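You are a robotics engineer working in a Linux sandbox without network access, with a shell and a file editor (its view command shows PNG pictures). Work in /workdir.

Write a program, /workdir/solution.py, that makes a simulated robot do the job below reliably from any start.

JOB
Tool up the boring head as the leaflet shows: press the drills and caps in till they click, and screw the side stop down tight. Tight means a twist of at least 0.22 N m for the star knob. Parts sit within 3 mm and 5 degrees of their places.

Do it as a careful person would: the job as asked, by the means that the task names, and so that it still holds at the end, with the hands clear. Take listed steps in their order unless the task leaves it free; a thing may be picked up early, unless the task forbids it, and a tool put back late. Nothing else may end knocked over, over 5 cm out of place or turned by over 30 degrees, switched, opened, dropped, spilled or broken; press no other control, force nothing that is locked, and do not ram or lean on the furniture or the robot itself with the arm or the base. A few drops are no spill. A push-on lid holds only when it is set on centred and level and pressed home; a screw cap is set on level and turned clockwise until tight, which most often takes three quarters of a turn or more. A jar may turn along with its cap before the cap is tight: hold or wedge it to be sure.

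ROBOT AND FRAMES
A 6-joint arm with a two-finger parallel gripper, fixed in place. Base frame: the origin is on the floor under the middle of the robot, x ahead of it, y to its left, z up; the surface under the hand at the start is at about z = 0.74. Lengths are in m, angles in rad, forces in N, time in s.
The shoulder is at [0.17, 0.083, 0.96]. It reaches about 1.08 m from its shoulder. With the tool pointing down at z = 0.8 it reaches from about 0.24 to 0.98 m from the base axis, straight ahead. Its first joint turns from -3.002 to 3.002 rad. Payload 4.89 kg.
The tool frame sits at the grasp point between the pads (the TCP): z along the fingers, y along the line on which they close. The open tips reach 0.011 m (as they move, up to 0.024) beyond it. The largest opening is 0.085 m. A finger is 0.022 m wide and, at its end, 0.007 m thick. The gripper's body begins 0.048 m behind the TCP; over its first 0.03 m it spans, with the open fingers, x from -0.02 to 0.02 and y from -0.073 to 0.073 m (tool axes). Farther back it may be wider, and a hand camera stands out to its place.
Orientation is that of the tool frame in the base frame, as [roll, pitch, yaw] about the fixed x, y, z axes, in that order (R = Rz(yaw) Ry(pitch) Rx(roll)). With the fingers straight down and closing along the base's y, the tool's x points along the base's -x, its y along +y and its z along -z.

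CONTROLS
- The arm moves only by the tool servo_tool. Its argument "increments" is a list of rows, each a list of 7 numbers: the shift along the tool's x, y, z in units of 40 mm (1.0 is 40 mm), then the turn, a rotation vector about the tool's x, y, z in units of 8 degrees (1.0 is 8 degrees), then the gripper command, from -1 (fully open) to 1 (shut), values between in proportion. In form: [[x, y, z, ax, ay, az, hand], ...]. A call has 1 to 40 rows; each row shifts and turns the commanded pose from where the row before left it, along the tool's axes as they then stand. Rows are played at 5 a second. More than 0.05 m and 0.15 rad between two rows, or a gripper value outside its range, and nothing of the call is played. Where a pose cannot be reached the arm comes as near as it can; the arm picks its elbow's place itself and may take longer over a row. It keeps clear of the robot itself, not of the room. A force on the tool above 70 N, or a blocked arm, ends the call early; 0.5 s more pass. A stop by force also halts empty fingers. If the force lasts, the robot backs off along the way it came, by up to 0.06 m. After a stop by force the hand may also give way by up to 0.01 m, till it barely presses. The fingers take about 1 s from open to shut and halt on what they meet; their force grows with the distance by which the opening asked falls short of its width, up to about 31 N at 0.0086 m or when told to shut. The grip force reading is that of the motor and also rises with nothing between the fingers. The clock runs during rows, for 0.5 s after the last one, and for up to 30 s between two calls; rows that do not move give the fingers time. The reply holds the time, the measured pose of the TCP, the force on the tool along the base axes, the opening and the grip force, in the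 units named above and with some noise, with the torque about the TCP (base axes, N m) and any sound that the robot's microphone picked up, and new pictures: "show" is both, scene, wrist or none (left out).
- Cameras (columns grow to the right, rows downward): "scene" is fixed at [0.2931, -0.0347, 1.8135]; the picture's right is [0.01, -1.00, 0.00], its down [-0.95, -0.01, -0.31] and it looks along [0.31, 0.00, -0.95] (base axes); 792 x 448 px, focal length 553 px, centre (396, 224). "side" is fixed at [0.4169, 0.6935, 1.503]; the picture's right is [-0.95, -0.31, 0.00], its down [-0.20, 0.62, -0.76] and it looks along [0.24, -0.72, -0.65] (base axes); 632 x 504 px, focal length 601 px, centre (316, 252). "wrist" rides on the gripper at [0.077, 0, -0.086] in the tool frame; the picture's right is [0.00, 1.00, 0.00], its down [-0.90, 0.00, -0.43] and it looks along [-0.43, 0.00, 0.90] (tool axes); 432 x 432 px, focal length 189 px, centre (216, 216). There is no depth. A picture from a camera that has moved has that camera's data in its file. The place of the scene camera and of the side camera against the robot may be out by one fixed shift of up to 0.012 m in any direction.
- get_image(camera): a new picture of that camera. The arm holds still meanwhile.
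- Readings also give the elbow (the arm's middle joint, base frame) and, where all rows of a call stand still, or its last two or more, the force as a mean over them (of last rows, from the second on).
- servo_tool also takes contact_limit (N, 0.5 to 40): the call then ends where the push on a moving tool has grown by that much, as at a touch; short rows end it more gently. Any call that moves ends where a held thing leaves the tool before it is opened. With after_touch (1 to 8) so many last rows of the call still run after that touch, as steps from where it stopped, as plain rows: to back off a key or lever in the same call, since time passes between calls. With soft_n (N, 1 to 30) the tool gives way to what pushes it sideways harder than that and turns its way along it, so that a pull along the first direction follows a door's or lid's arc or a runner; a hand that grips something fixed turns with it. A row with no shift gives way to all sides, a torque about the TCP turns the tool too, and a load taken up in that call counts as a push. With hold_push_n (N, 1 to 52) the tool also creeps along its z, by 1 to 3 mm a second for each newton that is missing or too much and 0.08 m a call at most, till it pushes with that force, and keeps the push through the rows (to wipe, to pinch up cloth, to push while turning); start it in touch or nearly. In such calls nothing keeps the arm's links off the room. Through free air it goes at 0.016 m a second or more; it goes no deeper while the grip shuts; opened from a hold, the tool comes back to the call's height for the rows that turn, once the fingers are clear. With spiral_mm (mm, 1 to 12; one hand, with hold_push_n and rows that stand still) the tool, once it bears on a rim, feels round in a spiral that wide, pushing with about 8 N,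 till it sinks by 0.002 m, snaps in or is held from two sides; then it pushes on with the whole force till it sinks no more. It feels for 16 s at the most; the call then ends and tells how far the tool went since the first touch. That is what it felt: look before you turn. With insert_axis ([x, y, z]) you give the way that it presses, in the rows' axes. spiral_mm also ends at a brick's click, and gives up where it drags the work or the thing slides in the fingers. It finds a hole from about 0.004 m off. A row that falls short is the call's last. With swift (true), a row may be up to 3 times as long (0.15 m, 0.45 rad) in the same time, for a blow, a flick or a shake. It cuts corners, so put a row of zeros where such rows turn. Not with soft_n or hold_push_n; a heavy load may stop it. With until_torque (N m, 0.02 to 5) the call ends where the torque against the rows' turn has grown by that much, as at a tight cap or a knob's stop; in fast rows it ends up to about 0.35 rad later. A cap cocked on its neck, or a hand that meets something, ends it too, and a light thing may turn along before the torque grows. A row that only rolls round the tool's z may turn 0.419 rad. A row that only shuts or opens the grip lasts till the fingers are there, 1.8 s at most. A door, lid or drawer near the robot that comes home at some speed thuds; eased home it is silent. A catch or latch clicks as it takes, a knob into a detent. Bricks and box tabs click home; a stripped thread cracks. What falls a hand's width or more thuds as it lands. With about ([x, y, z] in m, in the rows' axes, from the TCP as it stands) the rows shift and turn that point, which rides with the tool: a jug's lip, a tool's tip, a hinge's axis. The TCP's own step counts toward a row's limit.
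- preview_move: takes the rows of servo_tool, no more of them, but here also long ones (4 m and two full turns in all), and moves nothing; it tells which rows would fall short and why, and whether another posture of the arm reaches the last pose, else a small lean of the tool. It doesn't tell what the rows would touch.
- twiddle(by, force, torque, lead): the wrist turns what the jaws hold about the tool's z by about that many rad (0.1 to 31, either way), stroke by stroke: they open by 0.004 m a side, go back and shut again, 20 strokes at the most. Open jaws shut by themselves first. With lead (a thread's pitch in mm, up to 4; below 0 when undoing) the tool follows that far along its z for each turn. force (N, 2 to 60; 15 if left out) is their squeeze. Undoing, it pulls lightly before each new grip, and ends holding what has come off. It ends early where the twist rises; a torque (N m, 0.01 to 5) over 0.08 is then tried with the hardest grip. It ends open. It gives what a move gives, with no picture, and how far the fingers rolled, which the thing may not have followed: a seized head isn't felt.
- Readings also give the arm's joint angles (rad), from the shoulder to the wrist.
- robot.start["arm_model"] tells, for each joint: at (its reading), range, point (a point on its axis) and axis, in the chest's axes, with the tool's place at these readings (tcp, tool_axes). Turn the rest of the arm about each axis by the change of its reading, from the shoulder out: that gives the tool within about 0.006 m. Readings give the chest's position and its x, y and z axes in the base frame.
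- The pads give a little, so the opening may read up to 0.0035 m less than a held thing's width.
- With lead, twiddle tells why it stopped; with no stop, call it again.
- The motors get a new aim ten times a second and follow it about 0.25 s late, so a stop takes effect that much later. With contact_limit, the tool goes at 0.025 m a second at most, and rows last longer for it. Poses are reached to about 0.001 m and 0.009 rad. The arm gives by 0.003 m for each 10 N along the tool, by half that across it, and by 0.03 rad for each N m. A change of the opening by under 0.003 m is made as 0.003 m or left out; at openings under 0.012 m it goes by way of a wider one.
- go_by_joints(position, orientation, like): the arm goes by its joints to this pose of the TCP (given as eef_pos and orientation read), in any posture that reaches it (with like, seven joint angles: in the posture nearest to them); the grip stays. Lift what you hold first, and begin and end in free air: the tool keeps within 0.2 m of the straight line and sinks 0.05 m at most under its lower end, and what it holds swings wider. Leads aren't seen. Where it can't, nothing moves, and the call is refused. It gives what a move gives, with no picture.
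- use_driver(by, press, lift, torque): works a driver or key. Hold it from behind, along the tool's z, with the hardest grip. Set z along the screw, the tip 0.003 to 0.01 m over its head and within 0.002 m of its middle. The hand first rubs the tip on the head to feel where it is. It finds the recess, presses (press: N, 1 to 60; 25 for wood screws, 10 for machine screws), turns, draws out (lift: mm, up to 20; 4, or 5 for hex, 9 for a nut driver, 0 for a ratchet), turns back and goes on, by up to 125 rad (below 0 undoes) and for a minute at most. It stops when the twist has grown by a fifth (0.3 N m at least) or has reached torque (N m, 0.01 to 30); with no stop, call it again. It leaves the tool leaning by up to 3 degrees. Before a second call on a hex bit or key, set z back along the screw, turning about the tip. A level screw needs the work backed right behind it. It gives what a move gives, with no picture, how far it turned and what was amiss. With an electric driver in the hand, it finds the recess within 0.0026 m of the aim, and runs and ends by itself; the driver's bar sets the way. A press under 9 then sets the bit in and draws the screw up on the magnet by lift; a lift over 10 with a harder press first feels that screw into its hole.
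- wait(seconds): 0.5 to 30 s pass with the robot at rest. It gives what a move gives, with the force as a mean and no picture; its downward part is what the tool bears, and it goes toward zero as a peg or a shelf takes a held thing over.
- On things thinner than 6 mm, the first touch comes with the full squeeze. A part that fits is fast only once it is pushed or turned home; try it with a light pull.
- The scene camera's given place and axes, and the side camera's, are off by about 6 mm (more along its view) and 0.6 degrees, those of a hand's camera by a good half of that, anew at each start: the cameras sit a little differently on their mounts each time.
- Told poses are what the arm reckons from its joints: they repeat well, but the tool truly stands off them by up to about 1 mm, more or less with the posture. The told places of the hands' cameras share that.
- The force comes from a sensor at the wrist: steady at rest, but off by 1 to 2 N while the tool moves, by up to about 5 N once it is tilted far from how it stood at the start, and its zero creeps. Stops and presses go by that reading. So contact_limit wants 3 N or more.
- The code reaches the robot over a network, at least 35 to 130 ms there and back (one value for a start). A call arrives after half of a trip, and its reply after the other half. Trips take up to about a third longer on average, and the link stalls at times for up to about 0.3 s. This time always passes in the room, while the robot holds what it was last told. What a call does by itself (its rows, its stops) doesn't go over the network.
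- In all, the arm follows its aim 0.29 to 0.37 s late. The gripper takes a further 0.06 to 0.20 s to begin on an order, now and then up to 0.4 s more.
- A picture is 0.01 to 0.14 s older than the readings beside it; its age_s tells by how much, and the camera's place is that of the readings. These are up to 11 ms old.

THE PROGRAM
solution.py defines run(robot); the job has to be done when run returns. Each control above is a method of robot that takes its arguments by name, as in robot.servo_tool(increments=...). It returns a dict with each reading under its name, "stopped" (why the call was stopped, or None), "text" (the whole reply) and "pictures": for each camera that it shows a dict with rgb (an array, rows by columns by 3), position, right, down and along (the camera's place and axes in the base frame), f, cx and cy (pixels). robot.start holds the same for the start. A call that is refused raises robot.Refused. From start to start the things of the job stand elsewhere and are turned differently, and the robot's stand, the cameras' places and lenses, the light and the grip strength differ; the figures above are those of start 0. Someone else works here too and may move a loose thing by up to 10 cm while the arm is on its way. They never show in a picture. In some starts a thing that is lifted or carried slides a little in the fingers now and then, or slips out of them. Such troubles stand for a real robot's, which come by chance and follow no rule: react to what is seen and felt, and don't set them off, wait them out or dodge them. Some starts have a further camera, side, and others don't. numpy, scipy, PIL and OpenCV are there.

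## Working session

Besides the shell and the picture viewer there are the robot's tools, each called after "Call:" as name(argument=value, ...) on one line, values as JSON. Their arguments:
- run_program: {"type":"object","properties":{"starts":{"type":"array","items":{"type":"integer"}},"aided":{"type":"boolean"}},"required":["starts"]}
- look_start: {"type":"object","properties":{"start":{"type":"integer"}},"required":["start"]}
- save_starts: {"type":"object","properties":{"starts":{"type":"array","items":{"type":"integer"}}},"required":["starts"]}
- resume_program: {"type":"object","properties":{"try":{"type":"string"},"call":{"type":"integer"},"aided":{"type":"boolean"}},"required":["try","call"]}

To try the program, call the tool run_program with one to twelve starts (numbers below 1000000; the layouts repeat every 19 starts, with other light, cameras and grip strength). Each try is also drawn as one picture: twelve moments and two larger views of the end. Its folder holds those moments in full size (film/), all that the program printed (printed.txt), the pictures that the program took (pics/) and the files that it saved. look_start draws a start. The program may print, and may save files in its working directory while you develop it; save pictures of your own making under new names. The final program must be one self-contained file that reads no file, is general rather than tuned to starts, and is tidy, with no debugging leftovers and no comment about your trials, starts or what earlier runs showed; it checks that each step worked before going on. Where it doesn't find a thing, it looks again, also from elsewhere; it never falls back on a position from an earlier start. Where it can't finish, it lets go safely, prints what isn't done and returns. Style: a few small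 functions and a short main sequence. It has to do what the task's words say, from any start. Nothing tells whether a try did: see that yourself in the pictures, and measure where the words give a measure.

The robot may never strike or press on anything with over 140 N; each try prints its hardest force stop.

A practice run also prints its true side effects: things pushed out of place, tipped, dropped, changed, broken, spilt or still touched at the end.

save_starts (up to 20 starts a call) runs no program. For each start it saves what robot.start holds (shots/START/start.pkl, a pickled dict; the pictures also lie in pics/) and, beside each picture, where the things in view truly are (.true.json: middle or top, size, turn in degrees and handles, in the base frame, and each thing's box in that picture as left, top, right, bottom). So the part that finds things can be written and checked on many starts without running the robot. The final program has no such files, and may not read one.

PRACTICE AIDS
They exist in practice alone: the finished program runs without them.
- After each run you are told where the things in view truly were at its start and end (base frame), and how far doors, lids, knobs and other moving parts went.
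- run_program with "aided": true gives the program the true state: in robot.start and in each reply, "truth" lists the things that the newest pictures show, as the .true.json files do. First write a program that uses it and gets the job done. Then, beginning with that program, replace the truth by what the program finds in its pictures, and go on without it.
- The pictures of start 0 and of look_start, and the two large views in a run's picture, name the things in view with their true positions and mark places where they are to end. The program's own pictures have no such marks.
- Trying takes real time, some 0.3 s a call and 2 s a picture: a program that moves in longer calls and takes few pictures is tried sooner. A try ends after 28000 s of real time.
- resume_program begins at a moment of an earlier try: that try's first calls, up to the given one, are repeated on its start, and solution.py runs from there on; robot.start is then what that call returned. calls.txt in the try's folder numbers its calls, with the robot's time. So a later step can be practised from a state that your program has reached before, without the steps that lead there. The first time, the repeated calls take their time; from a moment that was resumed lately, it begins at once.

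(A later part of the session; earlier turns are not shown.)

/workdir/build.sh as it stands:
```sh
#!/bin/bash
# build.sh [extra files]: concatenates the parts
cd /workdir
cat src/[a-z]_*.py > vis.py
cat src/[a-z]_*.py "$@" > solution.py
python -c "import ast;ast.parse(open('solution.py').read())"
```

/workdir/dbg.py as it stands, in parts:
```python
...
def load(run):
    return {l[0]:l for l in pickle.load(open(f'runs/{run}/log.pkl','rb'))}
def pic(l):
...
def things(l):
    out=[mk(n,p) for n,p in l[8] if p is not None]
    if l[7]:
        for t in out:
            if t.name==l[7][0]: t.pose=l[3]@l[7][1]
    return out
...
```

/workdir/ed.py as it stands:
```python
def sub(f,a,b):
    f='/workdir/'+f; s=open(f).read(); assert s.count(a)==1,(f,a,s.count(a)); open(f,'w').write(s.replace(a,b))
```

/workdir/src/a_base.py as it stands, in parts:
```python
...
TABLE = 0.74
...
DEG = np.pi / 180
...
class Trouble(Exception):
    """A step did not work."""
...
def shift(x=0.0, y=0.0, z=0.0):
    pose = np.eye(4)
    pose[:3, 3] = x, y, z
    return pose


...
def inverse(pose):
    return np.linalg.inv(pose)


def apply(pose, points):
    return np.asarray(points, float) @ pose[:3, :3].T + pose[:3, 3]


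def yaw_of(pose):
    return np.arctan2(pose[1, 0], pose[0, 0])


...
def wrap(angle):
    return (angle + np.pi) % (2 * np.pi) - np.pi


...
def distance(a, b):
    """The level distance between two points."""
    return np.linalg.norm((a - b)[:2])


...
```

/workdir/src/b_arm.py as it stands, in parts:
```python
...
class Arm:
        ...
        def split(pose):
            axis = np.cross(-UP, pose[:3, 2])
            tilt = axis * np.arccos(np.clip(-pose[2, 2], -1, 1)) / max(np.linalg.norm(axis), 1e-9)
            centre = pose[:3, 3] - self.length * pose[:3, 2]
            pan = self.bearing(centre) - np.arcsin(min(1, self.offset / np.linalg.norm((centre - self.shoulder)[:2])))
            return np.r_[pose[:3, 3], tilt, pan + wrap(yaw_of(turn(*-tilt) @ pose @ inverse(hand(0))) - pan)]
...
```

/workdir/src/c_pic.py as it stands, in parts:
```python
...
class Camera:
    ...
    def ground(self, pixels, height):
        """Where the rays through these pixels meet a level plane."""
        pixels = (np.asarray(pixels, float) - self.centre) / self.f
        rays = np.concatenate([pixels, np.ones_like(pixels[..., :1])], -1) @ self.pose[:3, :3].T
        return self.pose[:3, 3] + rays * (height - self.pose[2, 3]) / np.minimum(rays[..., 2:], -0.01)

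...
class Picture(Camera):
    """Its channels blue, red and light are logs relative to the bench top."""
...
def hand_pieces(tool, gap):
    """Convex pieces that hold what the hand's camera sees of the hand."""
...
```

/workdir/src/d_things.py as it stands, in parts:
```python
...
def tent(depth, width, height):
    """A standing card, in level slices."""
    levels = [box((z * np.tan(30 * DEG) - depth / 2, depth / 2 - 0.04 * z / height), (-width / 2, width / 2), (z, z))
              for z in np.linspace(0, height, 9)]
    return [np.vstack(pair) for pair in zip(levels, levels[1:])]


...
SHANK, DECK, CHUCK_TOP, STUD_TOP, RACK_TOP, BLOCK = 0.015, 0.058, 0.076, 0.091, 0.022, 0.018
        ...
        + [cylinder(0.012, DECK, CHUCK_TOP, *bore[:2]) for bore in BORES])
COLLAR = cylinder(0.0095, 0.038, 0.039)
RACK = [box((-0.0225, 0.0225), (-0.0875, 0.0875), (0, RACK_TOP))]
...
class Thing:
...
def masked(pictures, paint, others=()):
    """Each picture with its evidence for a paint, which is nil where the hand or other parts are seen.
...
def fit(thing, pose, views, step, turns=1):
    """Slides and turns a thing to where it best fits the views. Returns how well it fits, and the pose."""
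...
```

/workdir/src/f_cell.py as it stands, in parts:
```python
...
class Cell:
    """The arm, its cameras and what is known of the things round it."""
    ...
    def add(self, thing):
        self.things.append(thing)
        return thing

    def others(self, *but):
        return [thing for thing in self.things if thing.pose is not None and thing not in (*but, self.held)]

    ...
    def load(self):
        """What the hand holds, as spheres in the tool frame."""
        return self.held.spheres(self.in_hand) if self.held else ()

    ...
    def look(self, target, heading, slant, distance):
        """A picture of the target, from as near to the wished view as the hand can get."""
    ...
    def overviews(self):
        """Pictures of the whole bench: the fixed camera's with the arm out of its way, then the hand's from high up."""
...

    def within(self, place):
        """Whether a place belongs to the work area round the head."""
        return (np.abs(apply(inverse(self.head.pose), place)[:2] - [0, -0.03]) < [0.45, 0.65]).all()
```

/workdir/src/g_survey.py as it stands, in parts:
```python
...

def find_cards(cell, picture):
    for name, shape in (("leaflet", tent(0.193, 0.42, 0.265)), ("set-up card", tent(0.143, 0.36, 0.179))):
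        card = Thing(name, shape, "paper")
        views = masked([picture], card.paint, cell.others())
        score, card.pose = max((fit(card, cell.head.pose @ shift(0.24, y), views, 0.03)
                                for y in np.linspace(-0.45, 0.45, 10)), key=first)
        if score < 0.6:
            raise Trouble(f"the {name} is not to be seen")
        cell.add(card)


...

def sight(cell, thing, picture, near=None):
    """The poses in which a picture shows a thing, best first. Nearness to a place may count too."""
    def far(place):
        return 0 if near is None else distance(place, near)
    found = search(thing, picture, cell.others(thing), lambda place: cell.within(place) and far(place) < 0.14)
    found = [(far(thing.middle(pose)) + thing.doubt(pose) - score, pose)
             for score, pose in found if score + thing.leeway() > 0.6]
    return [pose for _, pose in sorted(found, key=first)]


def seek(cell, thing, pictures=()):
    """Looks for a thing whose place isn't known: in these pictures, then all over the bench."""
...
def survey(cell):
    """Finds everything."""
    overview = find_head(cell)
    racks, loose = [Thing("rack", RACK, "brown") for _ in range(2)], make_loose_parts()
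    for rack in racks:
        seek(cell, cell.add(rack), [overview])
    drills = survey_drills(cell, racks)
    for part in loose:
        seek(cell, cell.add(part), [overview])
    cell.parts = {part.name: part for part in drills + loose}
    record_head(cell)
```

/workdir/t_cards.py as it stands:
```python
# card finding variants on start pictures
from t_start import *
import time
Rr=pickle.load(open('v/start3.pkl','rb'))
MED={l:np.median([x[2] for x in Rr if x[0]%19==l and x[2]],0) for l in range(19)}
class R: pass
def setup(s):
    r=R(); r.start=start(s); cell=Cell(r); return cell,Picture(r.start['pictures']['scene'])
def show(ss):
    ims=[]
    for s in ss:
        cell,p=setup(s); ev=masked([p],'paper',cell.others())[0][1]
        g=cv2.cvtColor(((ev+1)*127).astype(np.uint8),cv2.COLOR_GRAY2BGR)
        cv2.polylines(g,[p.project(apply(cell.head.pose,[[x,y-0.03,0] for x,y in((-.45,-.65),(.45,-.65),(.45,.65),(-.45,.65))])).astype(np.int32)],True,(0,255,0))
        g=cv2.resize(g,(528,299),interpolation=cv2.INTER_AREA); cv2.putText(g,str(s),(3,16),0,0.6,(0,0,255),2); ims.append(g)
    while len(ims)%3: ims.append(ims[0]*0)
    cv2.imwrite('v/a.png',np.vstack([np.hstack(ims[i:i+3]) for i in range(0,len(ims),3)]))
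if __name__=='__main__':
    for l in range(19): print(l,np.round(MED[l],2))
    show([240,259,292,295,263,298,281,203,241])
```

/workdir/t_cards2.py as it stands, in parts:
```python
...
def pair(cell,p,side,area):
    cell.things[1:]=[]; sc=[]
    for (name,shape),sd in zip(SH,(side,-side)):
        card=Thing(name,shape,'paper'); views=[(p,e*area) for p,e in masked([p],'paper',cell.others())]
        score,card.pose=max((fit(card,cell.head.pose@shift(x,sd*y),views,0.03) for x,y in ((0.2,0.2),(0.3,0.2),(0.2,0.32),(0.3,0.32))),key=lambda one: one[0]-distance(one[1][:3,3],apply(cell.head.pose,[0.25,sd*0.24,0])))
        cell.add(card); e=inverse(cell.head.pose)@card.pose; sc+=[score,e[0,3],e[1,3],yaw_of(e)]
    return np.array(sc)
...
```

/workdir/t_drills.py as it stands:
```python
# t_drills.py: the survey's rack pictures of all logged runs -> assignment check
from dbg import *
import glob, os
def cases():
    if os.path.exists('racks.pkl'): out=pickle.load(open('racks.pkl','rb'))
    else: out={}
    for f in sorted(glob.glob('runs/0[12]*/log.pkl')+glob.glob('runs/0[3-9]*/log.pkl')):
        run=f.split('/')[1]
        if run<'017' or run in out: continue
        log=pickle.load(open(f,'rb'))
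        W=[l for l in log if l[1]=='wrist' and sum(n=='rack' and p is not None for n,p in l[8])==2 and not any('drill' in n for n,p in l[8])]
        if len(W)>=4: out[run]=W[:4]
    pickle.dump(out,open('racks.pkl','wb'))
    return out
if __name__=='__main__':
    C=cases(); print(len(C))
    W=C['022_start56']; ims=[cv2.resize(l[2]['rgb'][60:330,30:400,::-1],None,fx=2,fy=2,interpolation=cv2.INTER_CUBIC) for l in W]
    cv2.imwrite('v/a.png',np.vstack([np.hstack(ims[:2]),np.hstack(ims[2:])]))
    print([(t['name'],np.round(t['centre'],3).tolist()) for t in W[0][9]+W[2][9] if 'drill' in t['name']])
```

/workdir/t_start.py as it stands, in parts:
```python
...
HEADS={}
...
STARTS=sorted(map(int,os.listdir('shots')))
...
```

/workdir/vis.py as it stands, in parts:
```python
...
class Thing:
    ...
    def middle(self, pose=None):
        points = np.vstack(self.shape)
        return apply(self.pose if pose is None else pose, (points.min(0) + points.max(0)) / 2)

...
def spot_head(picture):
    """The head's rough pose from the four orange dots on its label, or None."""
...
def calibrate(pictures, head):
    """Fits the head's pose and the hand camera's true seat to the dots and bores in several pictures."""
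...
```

View /workdir/v/a.png

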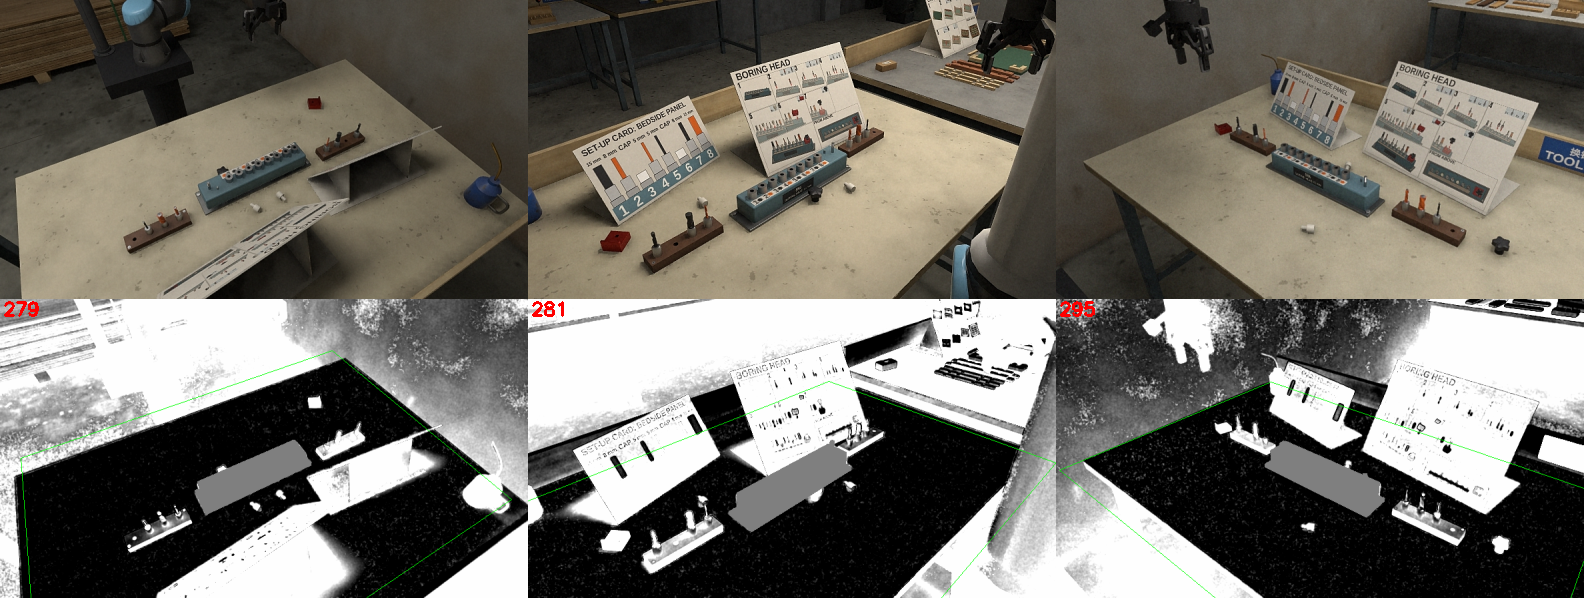

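```bash
cd /workdir && cat dbg.py | head -30; ls runs/*/log.pkl | sed 's/runs\///; s/\/log.pkl//' | tr '\n' ' '; cat t_drills2.py
```

```text
from vis import *
import pickle, mont, sys
np.set_printoptions(precision=4, suppress=True, linewidth=200)
def load(run):
    return {l[0]:l for l in pickle.load(open(f'runs/{run}/log.pkl','rb'))}
def pic(l):
    n,cam,shot,tool,gap,hf,sf,held,things,truth=l
    return Picture(shot,hf,hand_pieces(tool,gap)) if cam=='wrist' else Picture(shot,sf)
def mk(name,pose=None):
    if 'drill' in name: t=make_drill(*name.split()[:2])
    else: t={'head':Thing(name,HEAD,'paper'),'junk':Thing(name,[cylinder(.001,0,.001)],'paper'),'leaflet':Thing(name,tent(.193,.42,.265),'paper'),'set-up card':Thing(name,tent(.143,.36,.179),'paper'),'rack':Thing(name,RACK,'brown'),**{t.name:t for t in make_loose_parts()}}[name]
    t.pose=pose; return t
def things(l):
    out=[mk(n,p) for n,p in l[8] if p is not None]
    if l[7]:
        for t in out:
            if t.name==l[7][0]: t.pose=l[3]@l[7][1]
    return out
def panel(l,name,half=0.05,size=300,pose=None):
    p=pic(l); th=next(t for t in things(l) if t.name==name) if pose is None else mk(name,pose)
    cam,aff=p.window(np.array([th.middle()]),half,size)
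    w=lambda a,f=cv2.INTER_CUBIC: cv2.warpAffine(a,aff,(size,size),flags=f|cv2.WARP_INVERSE_MAP)
    im=cv2.convertScaleAbs(w(l[2]['rgb'][:,:,::-1].copy()),alpha=1.3)
    ev=cv2.cvtColor(((w(masked([p],th.paint)[0][1],cv2.INTER_LINEAR)+1)*127).astype(np.uint8),cv2.COLOR_GRAY2BGR)
    for pc in th.pieces():
        c,_=cv2.findContours(cam.cover([pc]),cv2.RETR_LIST,cv2.CHAIN_APPROX_NONE); cv2.drawContours(ev,c,-1,(0,0,255),1)
    return [im,ev]
if __name__=='__main__':
    L=load(sys.argv[1]); ims=[];lab=[]
    for a in sys.argv[2:]:
003_start0 004_start0 006_start0 007_start15 007_start9 009_start0 009_start1 009_start11 009_start13 009_start15 009_start16 009_start17 009_start2 009_start3 009_start5 009_start6 009_start8 010_start5 011_start5 012_start0 012_start11 012_start16 012_start2 012_start3 012_start6 012_start9 016_start0 016_start10 016_start13 016_start14 016_start15 016_start17 016_start2 016_start4 016_start7 016_start8 017_start0 017_start1 017_start11 017_start13 017_start16 017_start3 017_start6 017_start9 018_start10 018_start12 018_start14 018_start15 018_start17 018_start2 018_start4 018_start5 018_start7 018_start8 022_start51 022_start54 022_start55 023_start114 023_start115 023_start116 023_start117 023_start118 023_start127 023_start128 023_start129 023_start130 023_start131 023_start132 024_start133 024_start134 024_start138 024_start139 024_start140 024_start141 024_start142 024_start143 024_start144 025_start133 025_start143 025_start145 025_start146 025_start147 025_start149 025_start150 025_start151 025_start153 025_start154 031_start146 031_start148 031_start150 031_start151 031_start152 031_start155 031_start156 031_start157 031_start159 031_start160 031_start161 from t_drills import *
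import vis
C=cases()
class Fake:
    def __init__(s,W): s.things=things(W[0]); s.head=s.things[0]; s.q=[pic(l) for l in W]; s.held=None; s.slots=[]
    def look(s,*a): return s.q.pop(0)
    others=Cell.others; add=Cell.add
def prep(run):
    c=Fake(C[run]); racks=[t for t in c.things if t.name=='rack']
    P=[survey_rack(c,r) for r in racks]
    return c,racks,P
if __name__=='__main__':
  for run in C:
    c,racks,P=prep(run)
    drills=[make_drill(*k) for k in product(SIZES,("black","orange"))]
    S=np.zeros((6,2,4))
    for d,r,s in np.ndindex(S.shape): S[d,r,s]=bit_likeness(drills[d].bit,racks[r].pose@shift(*SLOTS[s]-SHANK*UP),P[r])
    S=S.reshape(6,8); slots=[r.pose@shift(*s) for r in racks for s in SLOTS]
    T={t['name']:t['centre'] for l in C[run] for t in l[9] or []}
    tr=[int(np.argmin([distance(s[:3,3],T[d.name]) for s in slots])) if d.name in T else -1 for d in drills]
    a=linear_sum_assignment(-S)[1]
    m=[S[i,a[i]]+S[j,a[j]]-S[i,a[j]]-S[j,a[i]] for i,j in ((0,2),(1,3),(2,4),(3,5))]
    print(run[:3],run[9:],'OK ' if list(a)==tr else 'BAD',a,np.round(S[range(6),a],2),np.round(m,2),np.round(np.sort(S.max(0))[:2],2))
```

```bash
cd /workdir && cat > /tmp/e3.py <<'EOF'
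from ed import sub
import re
t=open('src/g_survey.py').read()
a=t.index('def find_cards'); b=t.index('def sight(')
new='''def fit_card(cell, card, poses, pictures, step):
    """Gives a card the best fitting pose near one of these, and returns how well it fits.
    Only what is seen against the work area counts, since walls and floor may pass for paper."""
    def rating(one):
        return one[0] - distance(one[1][:3, 3], np.mean(poses, 0)[:3, 3])
    views = [(picture, evidence * cell.within(picture.ground(np.indices(picture.shape[::-1]).T, TABLE)))
             for picture, evidence in masked(pictures, card.paint, cell.others(card))]
    score, card.pose = max((fit(card, pose, views, step) for pose in poses), key=rating)
    return score


def find_cards(cell, picture):
    """Finds the two cards that stand behind the head, one on either side."""
    pairs = []
    for sides in ((1, -1), (-1, 1)):
        cell.things[1:], scores = [], []
        for (name, shape), side in zip(CARDS.items(), sides):
            poses = [cell.head.pose @ shift(x, side * y) for x, y in product((0.2, 0.3), (0.19, 0.3))]
            scores.append(fit_card(cell, cell.add(Thing(name, shape, "paper")), poses, [picture], 0.03))
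        pairs.append((scores, cell.things[1:]))
    scores, cell.things[1:] = max(pairs, key=lambda pair: sum(pair[0]))
    if min(scores) < 0.5:
        raise Trouble("the cards are not to be seen")


def find_head(cell):
    """Finds the head and the cards, and calibrates both cameras on the head. Returns a picture of the bench."""
    for overview in cell.overviews():
        rough = spot_head(overview)
        if rough is None:
            continue
        try:
            cell.head.pose = rough
            find_cards(cell, overview)
            views = ((0, 0, 15), (0.04, 75, 15), (0, 0, 45), (-0.06, -75, 15), (-0.08, 0, 25))
            pictures = [cell.look(apply(rough, [0, y, CHUCK_TOP]), yaw_of(rough) + swing * DEG, slant * DEG, 0.15)
                        for y, swing, slant in views]
            near = next((pose for pose in map(spot_head, pictures) if pose is not None), rough)
            cell.head.pose, cell.hand_fix = calibrate(pictures, near)
        except Trouble:
            continue
        correction = cell.head.pose @ inverse(rough)
        overview.pose = correction @ overview.pose
        cell.scene_fix = inverse(overview.told) @ overview.pose
        for card in cell.things[1:]:
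            fit_card(cell, card, [correction @ card.pose], [overview] + pictures, 0.01)
        return overview
    raise Trouble("the head was not found")


'''
open('src/g_survey.py','w').write(t[:a]+new+t[b:])
sub('src/f_cell.py','''    def within(self, place):
        """Whether a place belongs to the work area round the head."""
        return (np.abs(apply(inverse(self.head.pose), place)[:2] - [0, -0.03]) < [0.45, 0.65]).all()''','''    def within(self, places):
        """Whether places belong to the work area round the head."""
        return (np.abs(apply(inverse(self.head.pose), places)[..., :2] - [0, -0.03]) < [0.45, 0.65]).all(-1)''')
sub('src/d_things.py','''COLLAR = cylinder''','''CARDS = {"leaflet": tent(0.193, 0.42, 0.265), "set-up card": tent(0.143, 0.36, 0.179)}
COLLAR = cylinder''')
EOF
python /tmp/e3.py && ./build.sh dev.py && cat > mk_survey.py <<'EOF'
# keeps the survey pictures of all logs in v/survey/RUN.pkl
import glob,pickle,os
os.makedirs('v/survey',exist_ok=True)
for f in sorted(glob.glob('runs/0[2-9]*/log.pkl')):
    run=f.split('/')[1]
    if os.path.exists(f'v/survey/{run}.pkl'): continue
    L=pickle.load(open(f,'rb'))
    if L and L[0][1]=='scene' and len(L)>=14: pickle.dump(L[:16],open(f'v/survey/{run}.pkl','wb'))
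EOF
python mk_survey.py; ls v/survey | wc -l; cat > t_cards3.py <<'EOF'
# cards: overview alone and refined with the calibration pictures (v/survey logs)
from t_cards import *
from dbg import pic, things
import glob
def one(f):
    L=pickle.load(open(f,'rb')); s=int(f.split('start')[1][:-4])
    if [l[1] for l in L[:7]]!=['scene']+['wrist']*6: return None
    c=Cell.__new__(Cell); c.held=None; c.head=things(L[6])[0]; c.things=[c.head]
    ov=Picture(L[0][2],L[6][6]); P=[Picture(l[2],L[6][5],hand_pieces(l[3],l[4])) for l in L[1:6]]
    def state(): return np.array([[e[0,3],e[1,3],yaw_of(e)] for e in (inverse(c.head.pose)@t.pose for t in c.things[1:])]).ravel()
    find_cards(c,ov); a=state(); t=time.process_time()
    sc=[fit_card(c,card,[card.pose],[ov]+P,0.01) for card in c.things[1:]]
    T=[t for l in L for t in l[9] or [] if t['name']=='leaflet']
    tr=T and np.r_[apply(inverse(c.head.pose),T[0]['centre'])[:2],wrap((T[0]['yaw']+90)*DEG-yaw_of(c.head.pose))]
    return s,a,state(),sc,tr,time.process_time()-t
if __name__=='__main__':
    cv2.setNumThreads(1)
    with Pool(2) as p: Q=[q for q in p.map(one,sorted(glob.glob('v/survey/*.pkl'))) if q]
    print('cpu',np.mean([q[5] for q in Q]),len(Q))
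    for k in (1,2):
        E=np.array([q[k][:3]-q[4] for q in Q if len(q[4])]); print('leaflet vs truth',len(E),np.round(E.mean(0),4),np.round(E.std(0),4),np.round(np.abs(E).max(0),4))
        E=np.array([q[k][3:]-MED[q[0]%19][5:] for q in Q]); print('card vs median',np.round(E.mean(0),4),np.round(E.std(0),4),np.round(np.abs(E).max(0),4))
    print(np.round(np.sort([min(q[3]) for q in Q])[:8],2))
EOF
OMP_NUM_THREADS=1 python t_cards3.py
```

```text
44
cpu 2.4284030241951218 41
leaflet vs truth 41 [-0.0014 -0.0009 -0.0164] [0.0047 0.004  0.0302] [0.0159 0.0133 0.1584]
card vs median [-0.0005  0.0027  0.0036] [0.0024 0.0079 0.0106] [0.0061 0.0236 0.0404]
leaflet vs truth 41 [-0.004  -0.0004 -0.0204] [0.005  0.0031 0.0272] [0.0167 0.013  0.1246]
card vs median [-0.0007  0.0023  0.0055] [0.0025 0.0081 0.011 ] [0.0057 0.0278 0.0428]
[0.29 0.31 0.31 0.31 0.31 0.32 0.32 0.33]
```

```bash
cd /workdir && cat > t_cards4.py <<'EOF'
from t_cards import *
import vis
V=sys.argv[1]
_ev=Picture.evidence
def ev(self,paint):
    if paint!='paper' or V=='0': return _ev(self,paint)
    if V=='1': return np.maximum((self.blue-0.035)/0.03,np.minimum((-0.8-self.light)/0.3,0)).clip(-1,1).astype(np.float32)
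    if V=='2': return (((self.blue-0.035)/0.03).clip(-1,1)*((self.light+0.9)/0.3).clip(0,1)).astype(np.float32)
Picture.evidence=ev
_fc=vis.fit_card
def one(s):
    cell,p=setup(s); sc=[]
    vis.fit_card=lambda *a: sc.append(_fc(*a)) or sc[-1]
    try: find_cards(cell,p)
    except Trouble: pass
    return s,np.array([[e[0,3],e[1,3],yaw_of(e)] for e in (inverse(cell.head.pose)@t.pose for t in cell.things[1:])]).ravel()-MED[s%19][[1,2,3,5,6,7]],np.array(sc)
if __name__=='__main__':
    cv2.setNumThreads(1)
    with Pool(2) as p: Q=p.map(one,[int(a) for a in sys.argv[2:]] or STARTS,2)
    print(V,np.round(np.std([q[1] for q in Q],0),4))
    for s,d,sc in Q:
        if min(sc[2:])<0.62 or np.abs(d[[0,1,3,4]]).max()>0.02 or np.abs(d[[2,5]]).max()>0.08 or sum(sc[2:])-sum(sc[:2])<0.08: print(s,np.round(sc,2),np.round(d,3))
EOF
for v in 1 2; do OMP_NUM_THREADS=1 python t_cards4.py $v; done
```

```text
1 [0.011  0.0455 0.0275 0.0071 0.0416 0.0258]
5 [0.58 0.51 0.8  0.77] [-0.009  0.001 -0.018 -0.003  0.027 -0.003]
6 [0.56 0.42 0.84 0.78] [-0.013  0.004 -0.073 -0.007  0.022  0.009]
202 [0.7  0.44 0.88 0.75] [-0.    -0.003  0.    -0.016  0.002 -0.141]
214 [0.54 0.45 0.82 0.79] [-0.011 -0.001 -0.027  0.002  0.021  0.   ]
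235 [0.62 0.65 0.89 0.78] [ 0.004 -0.007 -0.006 -0.001  0.02  -0.001]
279 [0.49 0.72 0.6  0.52] [-0.102  0.499 -0.154  0.067 -0.448  0.195]
281 [0.52 0.7  0.67 0.72] [-0.054  0.006  0.176 -0.001  0.002 -0.034]
296 [0.72 0.67 0.82 0.71] [ 0.004 -0.005 -0.007  0.004  0.04   0.005]
2 [0.0107 0.0411 0.0283 0.0073 0.0435 0.0209]
5 [0.57 0.5  0.79 0.76] [-0.009  0.001 -0.018 -0.003  0.027 -0.003]
200 [0.58 0.52 0.81 0.76] [-0.004  0.001 -0.013  0.005  0.021 -0.005]
214 [0.53 0.43 0.82 0.78] [-0.009 -0.002 -0.016  0.002  0.021  0.   ]
233 [0.54 0.51 0.83 0.78] [-0.001 -0.003 -0.016  0.008 -0.022 -0.003]
235 [0.6  0.65 0.89 0.77] [ 0.004 -0.007 -0.006 -0.001  0.02  -0.001]
265 [0.51 0.51 0.85 0.79] [ 0.    -0.002 -0.001  0.004 -0.032  0.003]
266 [0.48 0.45 0.85 0.75] [-0.002  0.     0.003  0.004 -0.024  0.004]
273 [0.68 0.69 0.76 0.71] [-0.013 -0.001 -0.003 -0.007  0.029 -0.007]
279 [0.4  0.7  0.59 0.38] [-0.099  0.45  -0.163  0.069 -0.466  0.173]
281 [0.51 0.57 0.66 0.72] [-0.052  0.003  0.188  0.001 -0.002 -0.023]
296 [0.7  0.57 0.81 0.74] [ 0.004 -0.005 -0.007  0.004  0.037  0.003]
```

```bash
cd /workdir && cat > /tmp/e4.py <<'EOF'
from ed import sub
sub('src/g_survey.py','''        for card in cell.things[1:]:
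            fit_card(cell, card, [correction @ card.pose], [overview] + pictures, 0.01)
        return overview
''','''        for card in cell.things[1:]:
            card.pose = correction @ card.pose
        return overview
''')
sub('src/g_survey.py','''    overview = find_head(cell)
''','''    pictures = [find_head(cell), cell.look(apply(cell.head.pose, [0.1, -0.03, 0]), yaw_of(cell.head.pose), 0.3, 0.48)]
    for card in cell.things[1:]:
        fit_card(cell, card, [card.pose], pictures, 0.015)
''')
t=open('src/g_survey.py').read().replace("seek(cell, cell.add(rack), [overview])","seek(cell, cell.add(rack), pictures)").replace("seek(cell, cell.add(part), [overview])","seek(cell, cell.add(part), pictures)")
open('src/g_survey.py','w').write(t)
EOF
python /tmp/e4.py; cat > survey_only.py <<'EOF'

LEAFLET = []
EOF
cat build.sh; ./build.sh dev.py survey_only.py; tail -3 solution.py
```

```text
#!/bin/bash
# build.sh [extra files]: concatenates the parts
cd /workdir
cat src/[a-z]_*.py > vis.py
cat src/[a-z]_*.py "$@" > solution.py
python -c "import ast;ast.parse(open('solution.py').read())"
    _pickle.dump(_S["log"], open("log.pkl", "wb"))

LEAFLET = []
```

Call:
run_program(starts=[158,281,279,295,240,203,263,241], aided=true)

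```text
start 158: the program ran to its end; ended at 87 s after 31 calls; force stops 0; side effects: none; picture: runs/032_start158/film.png
truly, at the start (base frame, m): side stop middle [0.72, 0.139, 0.754], turned -138.0 degrees; thick black drill middle [0.85, 0.294, 0.786], turned -90.0 degrees; medium orange drill middle [0.85, -0.252, 0.786], turned -90.0 degrees; blanking cap middle [0.948, 0.09, 0.75], turned -107.0 degrees; thin orange drill middle [0.85, 0.252, 0.786], turned -90.0 degrees; thin black drill middle [0.85, -0.336, 0.786], turned -90.0 degrees; blanking cap middle [0.689, -0.016, 0.75], turned -178.0 degrees; medium black drill middle [0.85, 0.378, 0.786], turned -90.0 degrees; thick orange drill middle [0.85, -0.294, 0.786], turned -90.0 degrees; star knob middle [0.772, 0.04, 0.756], turned 8.0 degrees
truly, at the end (base frame, m): side stop middle [0.72, 0.139, 0.754], turned -138.0 degrees; thick black drill middle [0.85, 0.294, 0.786], turned -90.0 degrees; medium orange drill middle [0.85, -0.252, 0.786], turned -90.0 degrees; blanking cap middle [0.948, 0.09, 0.75], turned -107.0 degrees; thin orange drill middle [0.85, 0.252, 0.786], turned -90.0 degrees; thin black drill middle [0.85, -0.336, 0.786], turned -90.0 degrees; blanking cap middle [0.689, -0.016, 0.75], turned -178.0 degrees; medium black drill middle [0.85, 0.378, 0.786], turned -90.0 degrees; thick orange drill middle [0.85, -0.294, 0.786], turned -90.0 degrees; star knob middle [0.772, 0.04, 0.756], turned 8.0 degrees; leaflet middle [1.009, -0.174, 0.873], turned -97.0 degrees
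The head is tooled up.

start 281: the program ran to its end; ended at 90 s after 31 calls; force stops 0; side effects: none; picture: runs/032_start281/film.png
truly, at the start (base frame, m): side stop middle [0.419, 0.804, 0.754], turned -4.0 degrees; thick black drill middle [0.429, 0.632, 0.786], turned -45.0 degrees; medium orange drill middle [0.815, 0.246, 0.786], turned -45.0 degrees; blanking cap middle [0.562, 0.641, 0.75], turned 43.0 degrees; thin orange drill middle [0.458, 0.602, 0.786], turned -45.0 degrees; thin black drill middle [0.874, 0.187, 0.786], turned -45.0 degrees; blanking cap middle [0.628, 0.263, 0.75], turned 12.0 degrees; medium black drill middle [0.369, 0.692, 0.786], turned -45.0 degrees; thick orange drill middle [0.844, 0.216, 0.786], turned -45.0 degrees; star knob middle [0.584, 0.354, 0.756], turned 96.0 degrees
truly, at the end (base frame, m): side stop middle [0.419, 0.804, 0.754], turned -4.0 degrees; thick black drill middle [0.429, 0.632, 0.786], turned -45.0 degrees; medium orange drill middle [0.815, 0.246, 0.786], turned -45.0 degrees; blanking cap middle [0.562, 0.641, 0.75], turned 43.0 degrees; thin orange drill middle [0.458, 0.602, 0.786], turned -45.0 degrees; thin black drill middle [0.874, 0.187, 0.786], turned -45.0 degrees; blanking cap middle [0.628, 0.263, 0.75], turned 12.0 degrees; medium black drill middle [0.369, 0.692, 0.786], turned -45.0 degrees; thick orange drill middle [0.844, 0.216, 0.786], turned -45.0 degrees; star knob middle [0.584, 0.354, 0.756], turned 96.0 degrees; leaflet middle [0.887, 0.389, 0.873], turned -48.0 degrees
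The head is tooled up.

start 279: the program ran to its end; ended at 86 s after 31 calls; force stops 0; side effects: none; picture: runs/032_start279/film.png
truly, at the start (base frame, m): side stop middle [0.584, 0.459, 0.754], turned -117.0 degrees; thick black drill middle [0.8, 0.394, 0.786], turned -90.0 degrees; medium orange drill middle [0.8, -0.152, 0.786], turned -90.0 degrees; blanking cap middle [0.874, 0.137, 0.75], turned 13.0 degrees; thin orange drill middle [0.8, 0.352, 0.786], turned -90.0 degrees; thin black drill middle [0.8, -0.236, 0.786], turned -90.0 degrees; blanking cap middle [0.865, 0.051, 0.75], turned -121.0 degrees; medium black drill middle [0.8, 0.478, 0.786], turned -90.0 degrees; thick orange drill middle [0.8, -0.194, 0.786], turned -90.0 degrees; star knob middle [0.717, 0.018, 0.756], turned 167.0 degrees
truly, at the end (base frame, m): side stop middle [0.584, 0.459, 0.754], turned -117.0 degrees; thick black drill middle [0.8, 0.394, 0.786], turned -90.0 degrees; medium orange drill middle [0.8, -0.152, 0.786], turned -90.0 degrees; blanking cap middle [0.874, 0.137, 0.75], turned 13.0 degrees; thin orange drill middle [0.8, 0.352, 0.786], turned -90.0 degrees; thin black drill middle [0.8, -0.236, 0.786], turned -90.0 degrees; blanking cap middle [0.865, 0.051, 0.75], turned -121.0 degrees; medium black drill middle [0.8, 0.478, 0.786], turned -90.0 degrees; thick orange drill middle [0.8, -0.194, 0.786], turned -90.0 degrees; star knob middle [0.717, 0.018, 0.756], turned 167.0 degrees; leaflet middle [1.034, -0.05, 0.873], turned -85.0 degrees
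The head is tooled up.

start 295: the program ran to its end; ended at 87 s after 31 calls; force stops 0; side effects: none; picture: runs/032_start295/film.png
truly, at the start (base frame, m): side stop middle [0.801, 0.415, 0.754], turned -15.0 degrees; thick black drill middle [0.8, 0.244, 0.786], turned -90.0 degrees; medium orange drill middle [0.8, -0.302, 0.786], turned -90.0 degrees; blanking cap middle [0.878, -0.066, 0.75], turned -153.0 degrees; thin orange drill middle [0.8, 0.202, 0.786], turned -90.0 degrees; thin black drill middle [0.8, -0.386, 0.786], turned -90.0 degrees; blanking cap middle [0.604, -0.149, 0.75], turned 138.0 degrees; medium black drill middle [0.8, 0.328, 0.786], turned -90.0 degrees; thick orange drill middle [0.8, -0.344, 0.786], turned -90.0 degrees; star knob middle [0.824, -0.533, 0.756], turned -20.0 degrees
truly, at the end (base frame, m): side stop middle [0.801, 0.415, 0.754], turned -15.0 degrees; thick black drill middle [0.8, 0.244, 0.786], turned -90.0 degrees; medium orange drill middle [0.8, -0.302, 0.786], turned -90.0 degrees; blanking cap middle [0.878, -0.066, 0.75], turned -153.0 degrees; thin orange drill middle [0.8, 0.202, 0.786], turned -90.0 degrees; thin black drill middle [0.8, -0.386, 0.786], turned -90.0 degrees; blanking cap middle [0.604, -0.149, 0.75], turned 138.0 degrees; medium black drill middle [0.8, 0.328, 0.786], turned -90.0 degrees; thick orange drill middle [0.8, -0.344, 0.786], turned -90.0 degrees; star knob middle [0.824, -0.533, 0.756], turned -20.0 degrees; leaflet middle [1.046, -0.268, 0.873], turned -98.0 degrees
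The head is tooled up.

start 240: the program ran to its end; ended at 87 s after 31 calls; force stops 0; side effects: none; picture: runs/032_start240/film.png
truly, at the start (base frame, m): side stop middle [0.614, 0.448, 0.754], turned 95.0 degrees; thick black drill middle [0.85, 0.394, 0.786], turned -90.0 degrees; medium orange drill middle [0.85, -0.152, 0.786], turned -90.0 degrees; blanking cap middle [0.935, 0.38, 0.75], turned 42.0 degrees; thin orange drill middle [0.85, 0.352, 0.786], turned -90.0 degrees; thin black drill middle [0.85, -0.236, 0.786], turned -90.0 degrees; blanking cap middle [0.741, 0.021, 0.75], turned 127.0 degrees; medium black drill middle [0.85, 0.478, 0.786], turned -90.0 degrees; thick orange drill middle [0.85, -0.194, 0.786], turned -90.0 degrees; star knob middle [0.716, 0.125, 0.756], turned 172.0 degrees
truly, at the end (base frame, m): side stop middle [0.614, 0.448, 0.754], turned 95.0 degrees; thick black drill middle [0.85, 0.394, 0.786], turned -90.0 degrees; medium orange drill middle [0.85, -0.152, 0.786], turned -90.0 degrees; blanking cap middle [0.935, 0.38, 0.75], turned 42.0 degrees; thin orange drill middle [0.85, 0.352, 0.786], turned -90.0 degrees; thin black drill middle [0.85, -0.236, 0.786], turned -90.0 degrees; blanking cap middle [0.741, 0.021, 0.75], turned 127.0 degrees; medium black drill middle [0.85, 0.478, 0.786], turned -90.0 degrees; thick orange drill middle [0.85, -0.194, 0.786], turned -90.0 degrees; star knob middle [0.716, 0.125, 0.756], turned 172.0 degrees; leaflet middle [1.018, -0.18, 0.873], turned -96.0 degrees
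The head is tooled up.

start 203: the program ran to its end; ended at 85 s after 31 calls; force stops 0; side effects: none; picture: runs/032_start203/film.png
truly, at the start (base frame, m): side stop middle [0.584, 0.459, 0.754], turned -117.0 degrees; thick black drill middle [0.8, 0.394, 0.786], turned -90.0 degrees; medium orange drill middle [0.8, -0.152, 0.786], turned -90.0 degrees; blanking cap middle [0.874, 0.137, 0.75], turned 13.0 degrees; thin orange drill middle [0.8, 0.352, 0.786], turned -90.0 degrees; thin black drill middle [0.8, -0.236, 0.786], turned -90.0 degrees; blanking cap middle [0.865, 0.051, 0.75], turned -121.0 degrees; medium black drill middle [0.8, 0.478, 0.786], turned -90.0 degrees; thick orange drill middle [0.8, -0.194, 0.786], turned -90.0 degrees; star knob middle [0.717, 0.018, 0.756], turned 167.0 degrees
truly, at the end (base frame, m): side stop middle [0.584, 0.459, 0.754], turned -117.0 degrees; thick black drill middle [0.8, 0.394, 0.786], turned -90.0 degrees; medium orange drill middle [0.8, -0.152, 0.786], turned -90.0 degrees; blanking cap middle [0.874, 0.137, 0.75], turned 13.0 degrees; thin orange drill middle [0.8, 0.352, 0.786], turned -90.0 degrees; thin black drill middle [0.8, -0.236, 0.786], turned -90.0 degrees; blanking cap middle [0.865, 0.051, 0.75], turned -121.0 degrees; medium black drill middle [0.8, 0.478, 0.786], turned -90.0 degrees; thick orange drill middle [0.8, -0.194, 0.786], turned -90.0 degrees; star knob middle [0.717, 0.018, 0.756], turned 167.0 degrees; leaflet middle [1.034, -0.05, 0.873], turned -85.0 degrees
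The head is tooled up.

start 263: the program ran to its end; ended at 76 s after 31 calls; force stops 0; side effects: none; picture: runs/032_start263/film.png
truly, at the start (base frame, m): side stop middle [0.72, 0.3, 0.754], turned 149.0 degrees; thick black drill middle [0.9, 0.344, 0.786], turned -90.0 degrees; medium orange drill middle [0.9, -0.202, 0.786], turned -90.0 degrees; blanking cap middle [0.97, 0.085, 0.75], turned -123.0 degrees; thin orange drill middle [0.9, 0.302, 0.786], turned -90.0 degrees; thin black drill middle [0.9, -0.286, 0.786], turned -90.0 degrees; blanking cap middle [0.978, 0.004, 0.75], turned -155.0 degrees; medium black drill middle [0.9, 0.428, 0.786], turned -90.0 degrees; thick orange drill middle [0.9, -0.244, 0.786], turned -90.0 degrees; star knob middle [0.65, -0.134, 0.756], turned 113.0 degrees
truly, at the end (base frame, m): side stop middle [0.72, 0.3, 0.754], turned 149.0 degrees; thick black drill middle [0.9, 0.344, 0.786], turned -90.0 degrees; medium orange drill middle [0.9, -0.202, 0.786], turned -90.0 degrees; blanking cap middle [0.97, 0.085, 0.75], turned -123.0 degrees; thin orange drill middle [0.9, 0.302, 0.786], turned -90.0 degrees; thin black drill middle [0.9, -0.286, 0.786], turned -90.0 degrees; blanking cap middle [0.978, 0.004, 0.75], turned -155.0 degrees; medium black drill middle [0.9, 0.428, 0.786], turned -90.0 degrees; thick orange drill middle [0.9, -0.244, 0.786], turned -90.0 degrees; star knob middle [0.65, -0.134, 0.756], turned 113.0 degrees; leaflet middle [1.154, -0.146, 0.873], turned -103.0 degrees; set-up card middle [1.037, 0.331, 0.829], turned -90.0 degrees
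The head is tooled up.

start 241: the program ran to its end; ended at 83 s after 31 calls; force stops 0; side effects: none; picture: runs/032_start241/film.png
truly, at the start (base frame, m): side stop middle [0.584, 0.459, 0.754], turned -117.0 degrees; thick black drill middle [0.8, 0.394, 0.786], turned -90.0 degrees; medium orange drill middle [0.8, -0.152, 0.786], turned -90.0 degrees; blanking cap middle [0.874, 0.137, 0.75], turned 13.0 degrees; thin orange drill middle [0.8, 0.352, 0.786], turned -90.0 degrees; thin black drill middle [0.8, -0.236, 0.786], turned -90.0 degrees; blanking cap middle [0.865, 0.051, 0.75], turned -121.0 degrees; medium black drill middle [0.8, 0.478, 0.786], turned -90.0 degrees; thick orange drill middle [0.8, -0.194, 0.786], turned -90.0 degrees; star knob middle [0.717, 0.018, 0.756], turned 167.0 degrees
truly, at the end (base frame, m): side stop middle [0.584, 0.459, 0.754], turned -117.0 degrees; thick black drill middle [0.8, 0.394, 0.786], turned -90.0 degrees; medium orange drill middle [0.8, -0.152, 0.786], turned -90.0 degrees; blanking cap middle [0.874, 0.137, 0.75], turned 13.0 degrees; thin orange drill middle [0.8, 0.352, 0.786], turned -90.0 degrees; thin black drill middle [0.8, -0.236, 0.786], turned -90.0 degrees; blanking cap middle [0.865, 0.051, 0.75], turned -121.0 degrees; medium black drill middle [0.8, 0.478, 0.786], turned -90.0 degrees; thick orange drill middle [0.8, -0.194, 0.786], turned -90.0 degrees; star knob middle [0.717, 0.018, 0.756], turned 167.0 degrees; leaflet middle [1.034, -0.05, 0.873], turned -85.0 degrees
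The head is tooled up.
```

```bash
cd /workdir && ./build.sh dev.py; python mk_survey.py; cat > t_survey.py <<'EOF'
# survey results against the truth, from the logs
from dbg import *
import glob
for f in sorted(glob.glob(f'v/survey/{sys.argv[1]}*.pkl')):
    L=pickle.load(open(f,'rb')); l=L[14]; T={}
    for x in L[:15]:
        for t in x[9] or []: T.setdefault(t['name'],[]).append(t)
    out=[]
    for th in things(l)[1:]:
        tr=T.get('blanking cap' if th.name[-3:]=='cap' else th.name)
        if not tr: continue
        t=min(tr,key=lambda t:distance(t['centre'],th.middle())); d=distance(t['centre'],th.middle())
        if th.paint=='paper': out.append(f"{th.name[:4]} {d*1e3:.0f}/{wrap((t['yaw']+90)*DEG-yaw_of(th.pose)):.2f}")
        elif d>(0.002 if th.bit else 0.012): out.append(f"{th.name} {d*1e3:.0f}")
    print(f[9:-4],'; '.join(out))
EOF
OMP_NUM_THREADS=1 python t_survey.py 032; python - <<'EOF'
from dbg import *
ims=[]
for s in (158,281):
    L=pickle.load(open(f'v/survey/032_start{s}.pkl','rb'))
    ims.append(np.hstack([L[i][2]['rgb'][:,:,::-1] for i in ((6,9,10) if s==158 else (6,7,8))]))
cv2.imwrite('v/a.png',np.vstack(ims))
EOF
```

```text
032_start158 leaf 3/-0.00; set- 0/-0.01; thick black drill 3; thick orange drill 2; medium black drill 2; medium orange drill 2; thin black drill 3; thin orange drill 8
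032_start203 leaf 5/0.03; set- 6/-0.02; first cap 521
032_start240 leaf 5/-0.01; set- 12/-0.07
032_start241 leaf 4/0.01; set- 1/-0.01; star knob 14; first cap 526
032_start263 leaf 6/0.01; set- 2/-0.02
032_start279 leaf 2/0.00; set- 0/-0.02
032_start281 leaf 40/-0.10; set- 10/0.04; star knob 13
032_start295 leaf 4/-0.00; set- 2/-0.01
```

View /workdir/v/a.png

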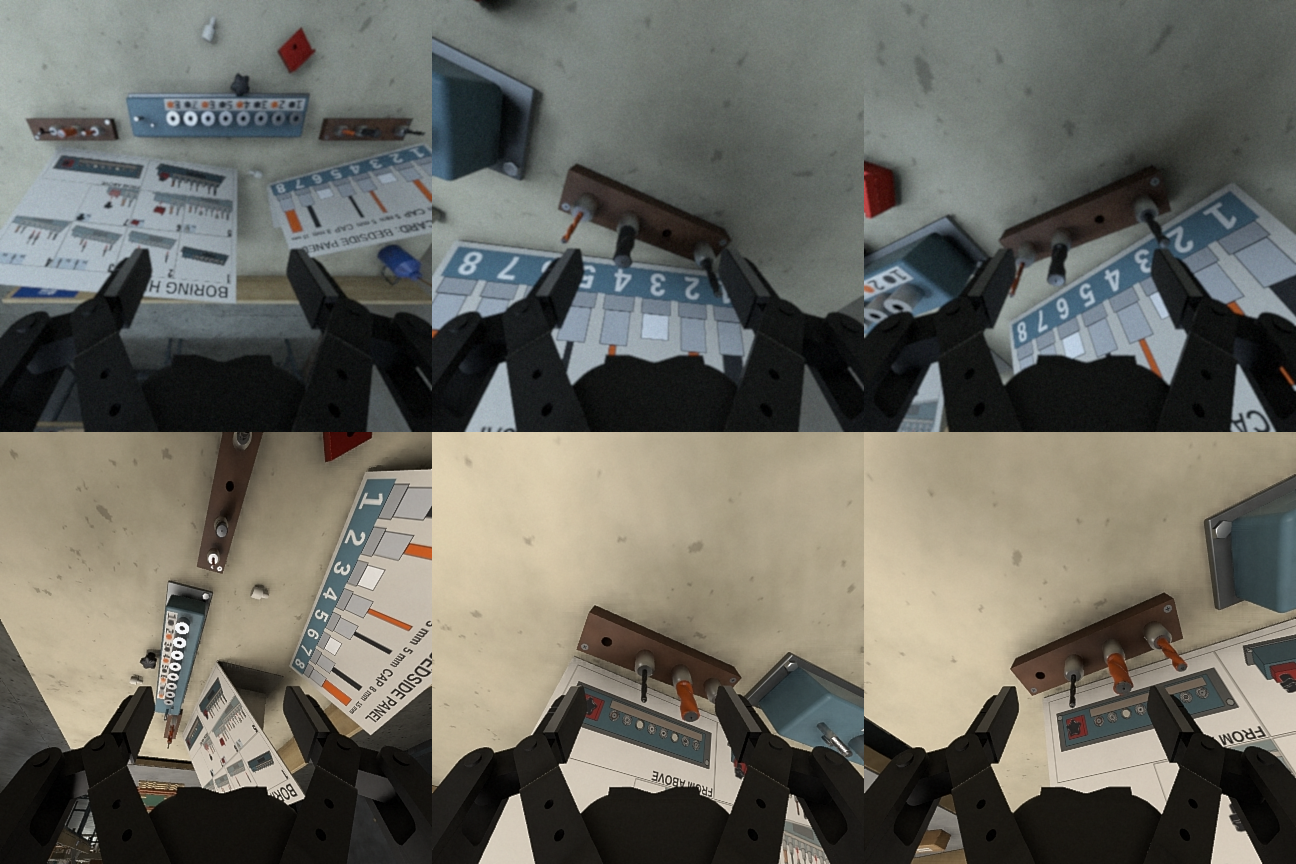

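```bash
cd /workdir && cat > t_cal.py <<'EOF'
# calibration against the truth on v/survey logs
from t_start import *
from dbg import pic, things
import glob, vis
def case(f):
    L=pickle.load(open(f,'rb')); s=int(f.split('start')[1][:-4])
    if [l[1] for l in L[:7]]!=['scene']+['wrist']*6: return None
    return s,L
def one(f):
    c=case(f)
    if not c: return None
    s,L=c; P=[Picture(l[2],np.eye(4),hand_pieces(l[3],l[4])) for l in L[1:6]]
    near=next((p for p in map(spot_head,P) if p is not None),things(L[1])[0].pose)
    R=[]; _ls=least_squares
    def ls(*a,**k): R.append(_ls(*a,**k)); return R[-1]
    vis.least_squares=ls
    h,fix=calibrate(P,near); e=inverse(HEADS[s%19])@h
    return f[9:-4],np.r_[e[:3,3]*1e3,yaw_of(e)*300,fix[:3,3]*1e3,Rotation.from_matrix(fix[:3,:3]).as_rotvec()*1e3],(len(R[-1].fun)-7)//2,np.median(np.abs(R[-1].fun))*0.3
if __name__=='__main__':
    cv2.setNumThreads(1); np.set_printoptions(precision=1,suppress=True,linewidth=200)
    with Pool(2) as p: Q=[q for q in p.map(one,sorted(glob.glob('v/survey/*.pkl'))) if q]
    E=np.array([q[1] for q in Q]); print(len(Q),'mean',E.mean(0),'std',E.std(0),'marks',np.mean([q[2] for q in Q]),'res',np.mean([q[3] for q in Q]).round(3))
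    for q in sorted(Q,key=lambda q:-np.linalg.norm(q[1][:4]-E.mean(0)[:4]))[:7]: print(q[0],q[1],q[2],round(q[3],2))
EOF
OMP_NUM_THREADS=1 python t_cal.py
```

```text
49 mean [ 0.  -0.2  1.1  0.1  0.1  0.1 -1.2  1.2  1.6  0.3] std [0.5 0.8 0.8 0.5 2.3 1.6 4.5 4.2 3.9 3.7] marks 63.755102040816325 res 0.152
023_start129 [ 0.2  1.1  3.3  0.8  0.4  0.2  0.6 -2.3 -7.1 -5.2] 63 0.18
032_start158 [ 0.4 -1.8  2.5  0.  -2.1  0.9  2.3  0.  -0.3 -2.4] 60 0.23
024_start142 [-0.2  1.6  2.1  0.7 -4.1 -2.3 -4.   2.9  2.  -1.2] 65 0.15
032_start241 [-0.4 -1.5  0.3 -1.1 -1.4 -2.3 -1.6  2.1  3.5  2.7] 65 0.18
024_start134 [-0.   1.4  0.2  0.6 -3.7  1.  -1.3  5.7  1.1  4.6] 65 0.2
024_start139 [ 0.8 -1.7  1.9 -0.4  1.4  3.  -9.6 -1.7  1.4  3.9] 64 0.11
031_start155 [ -0.6  -0.1   2.7   0.9   2.6   1.1 -14.5   1.7   2.7  -0.3] 66 0.18
```

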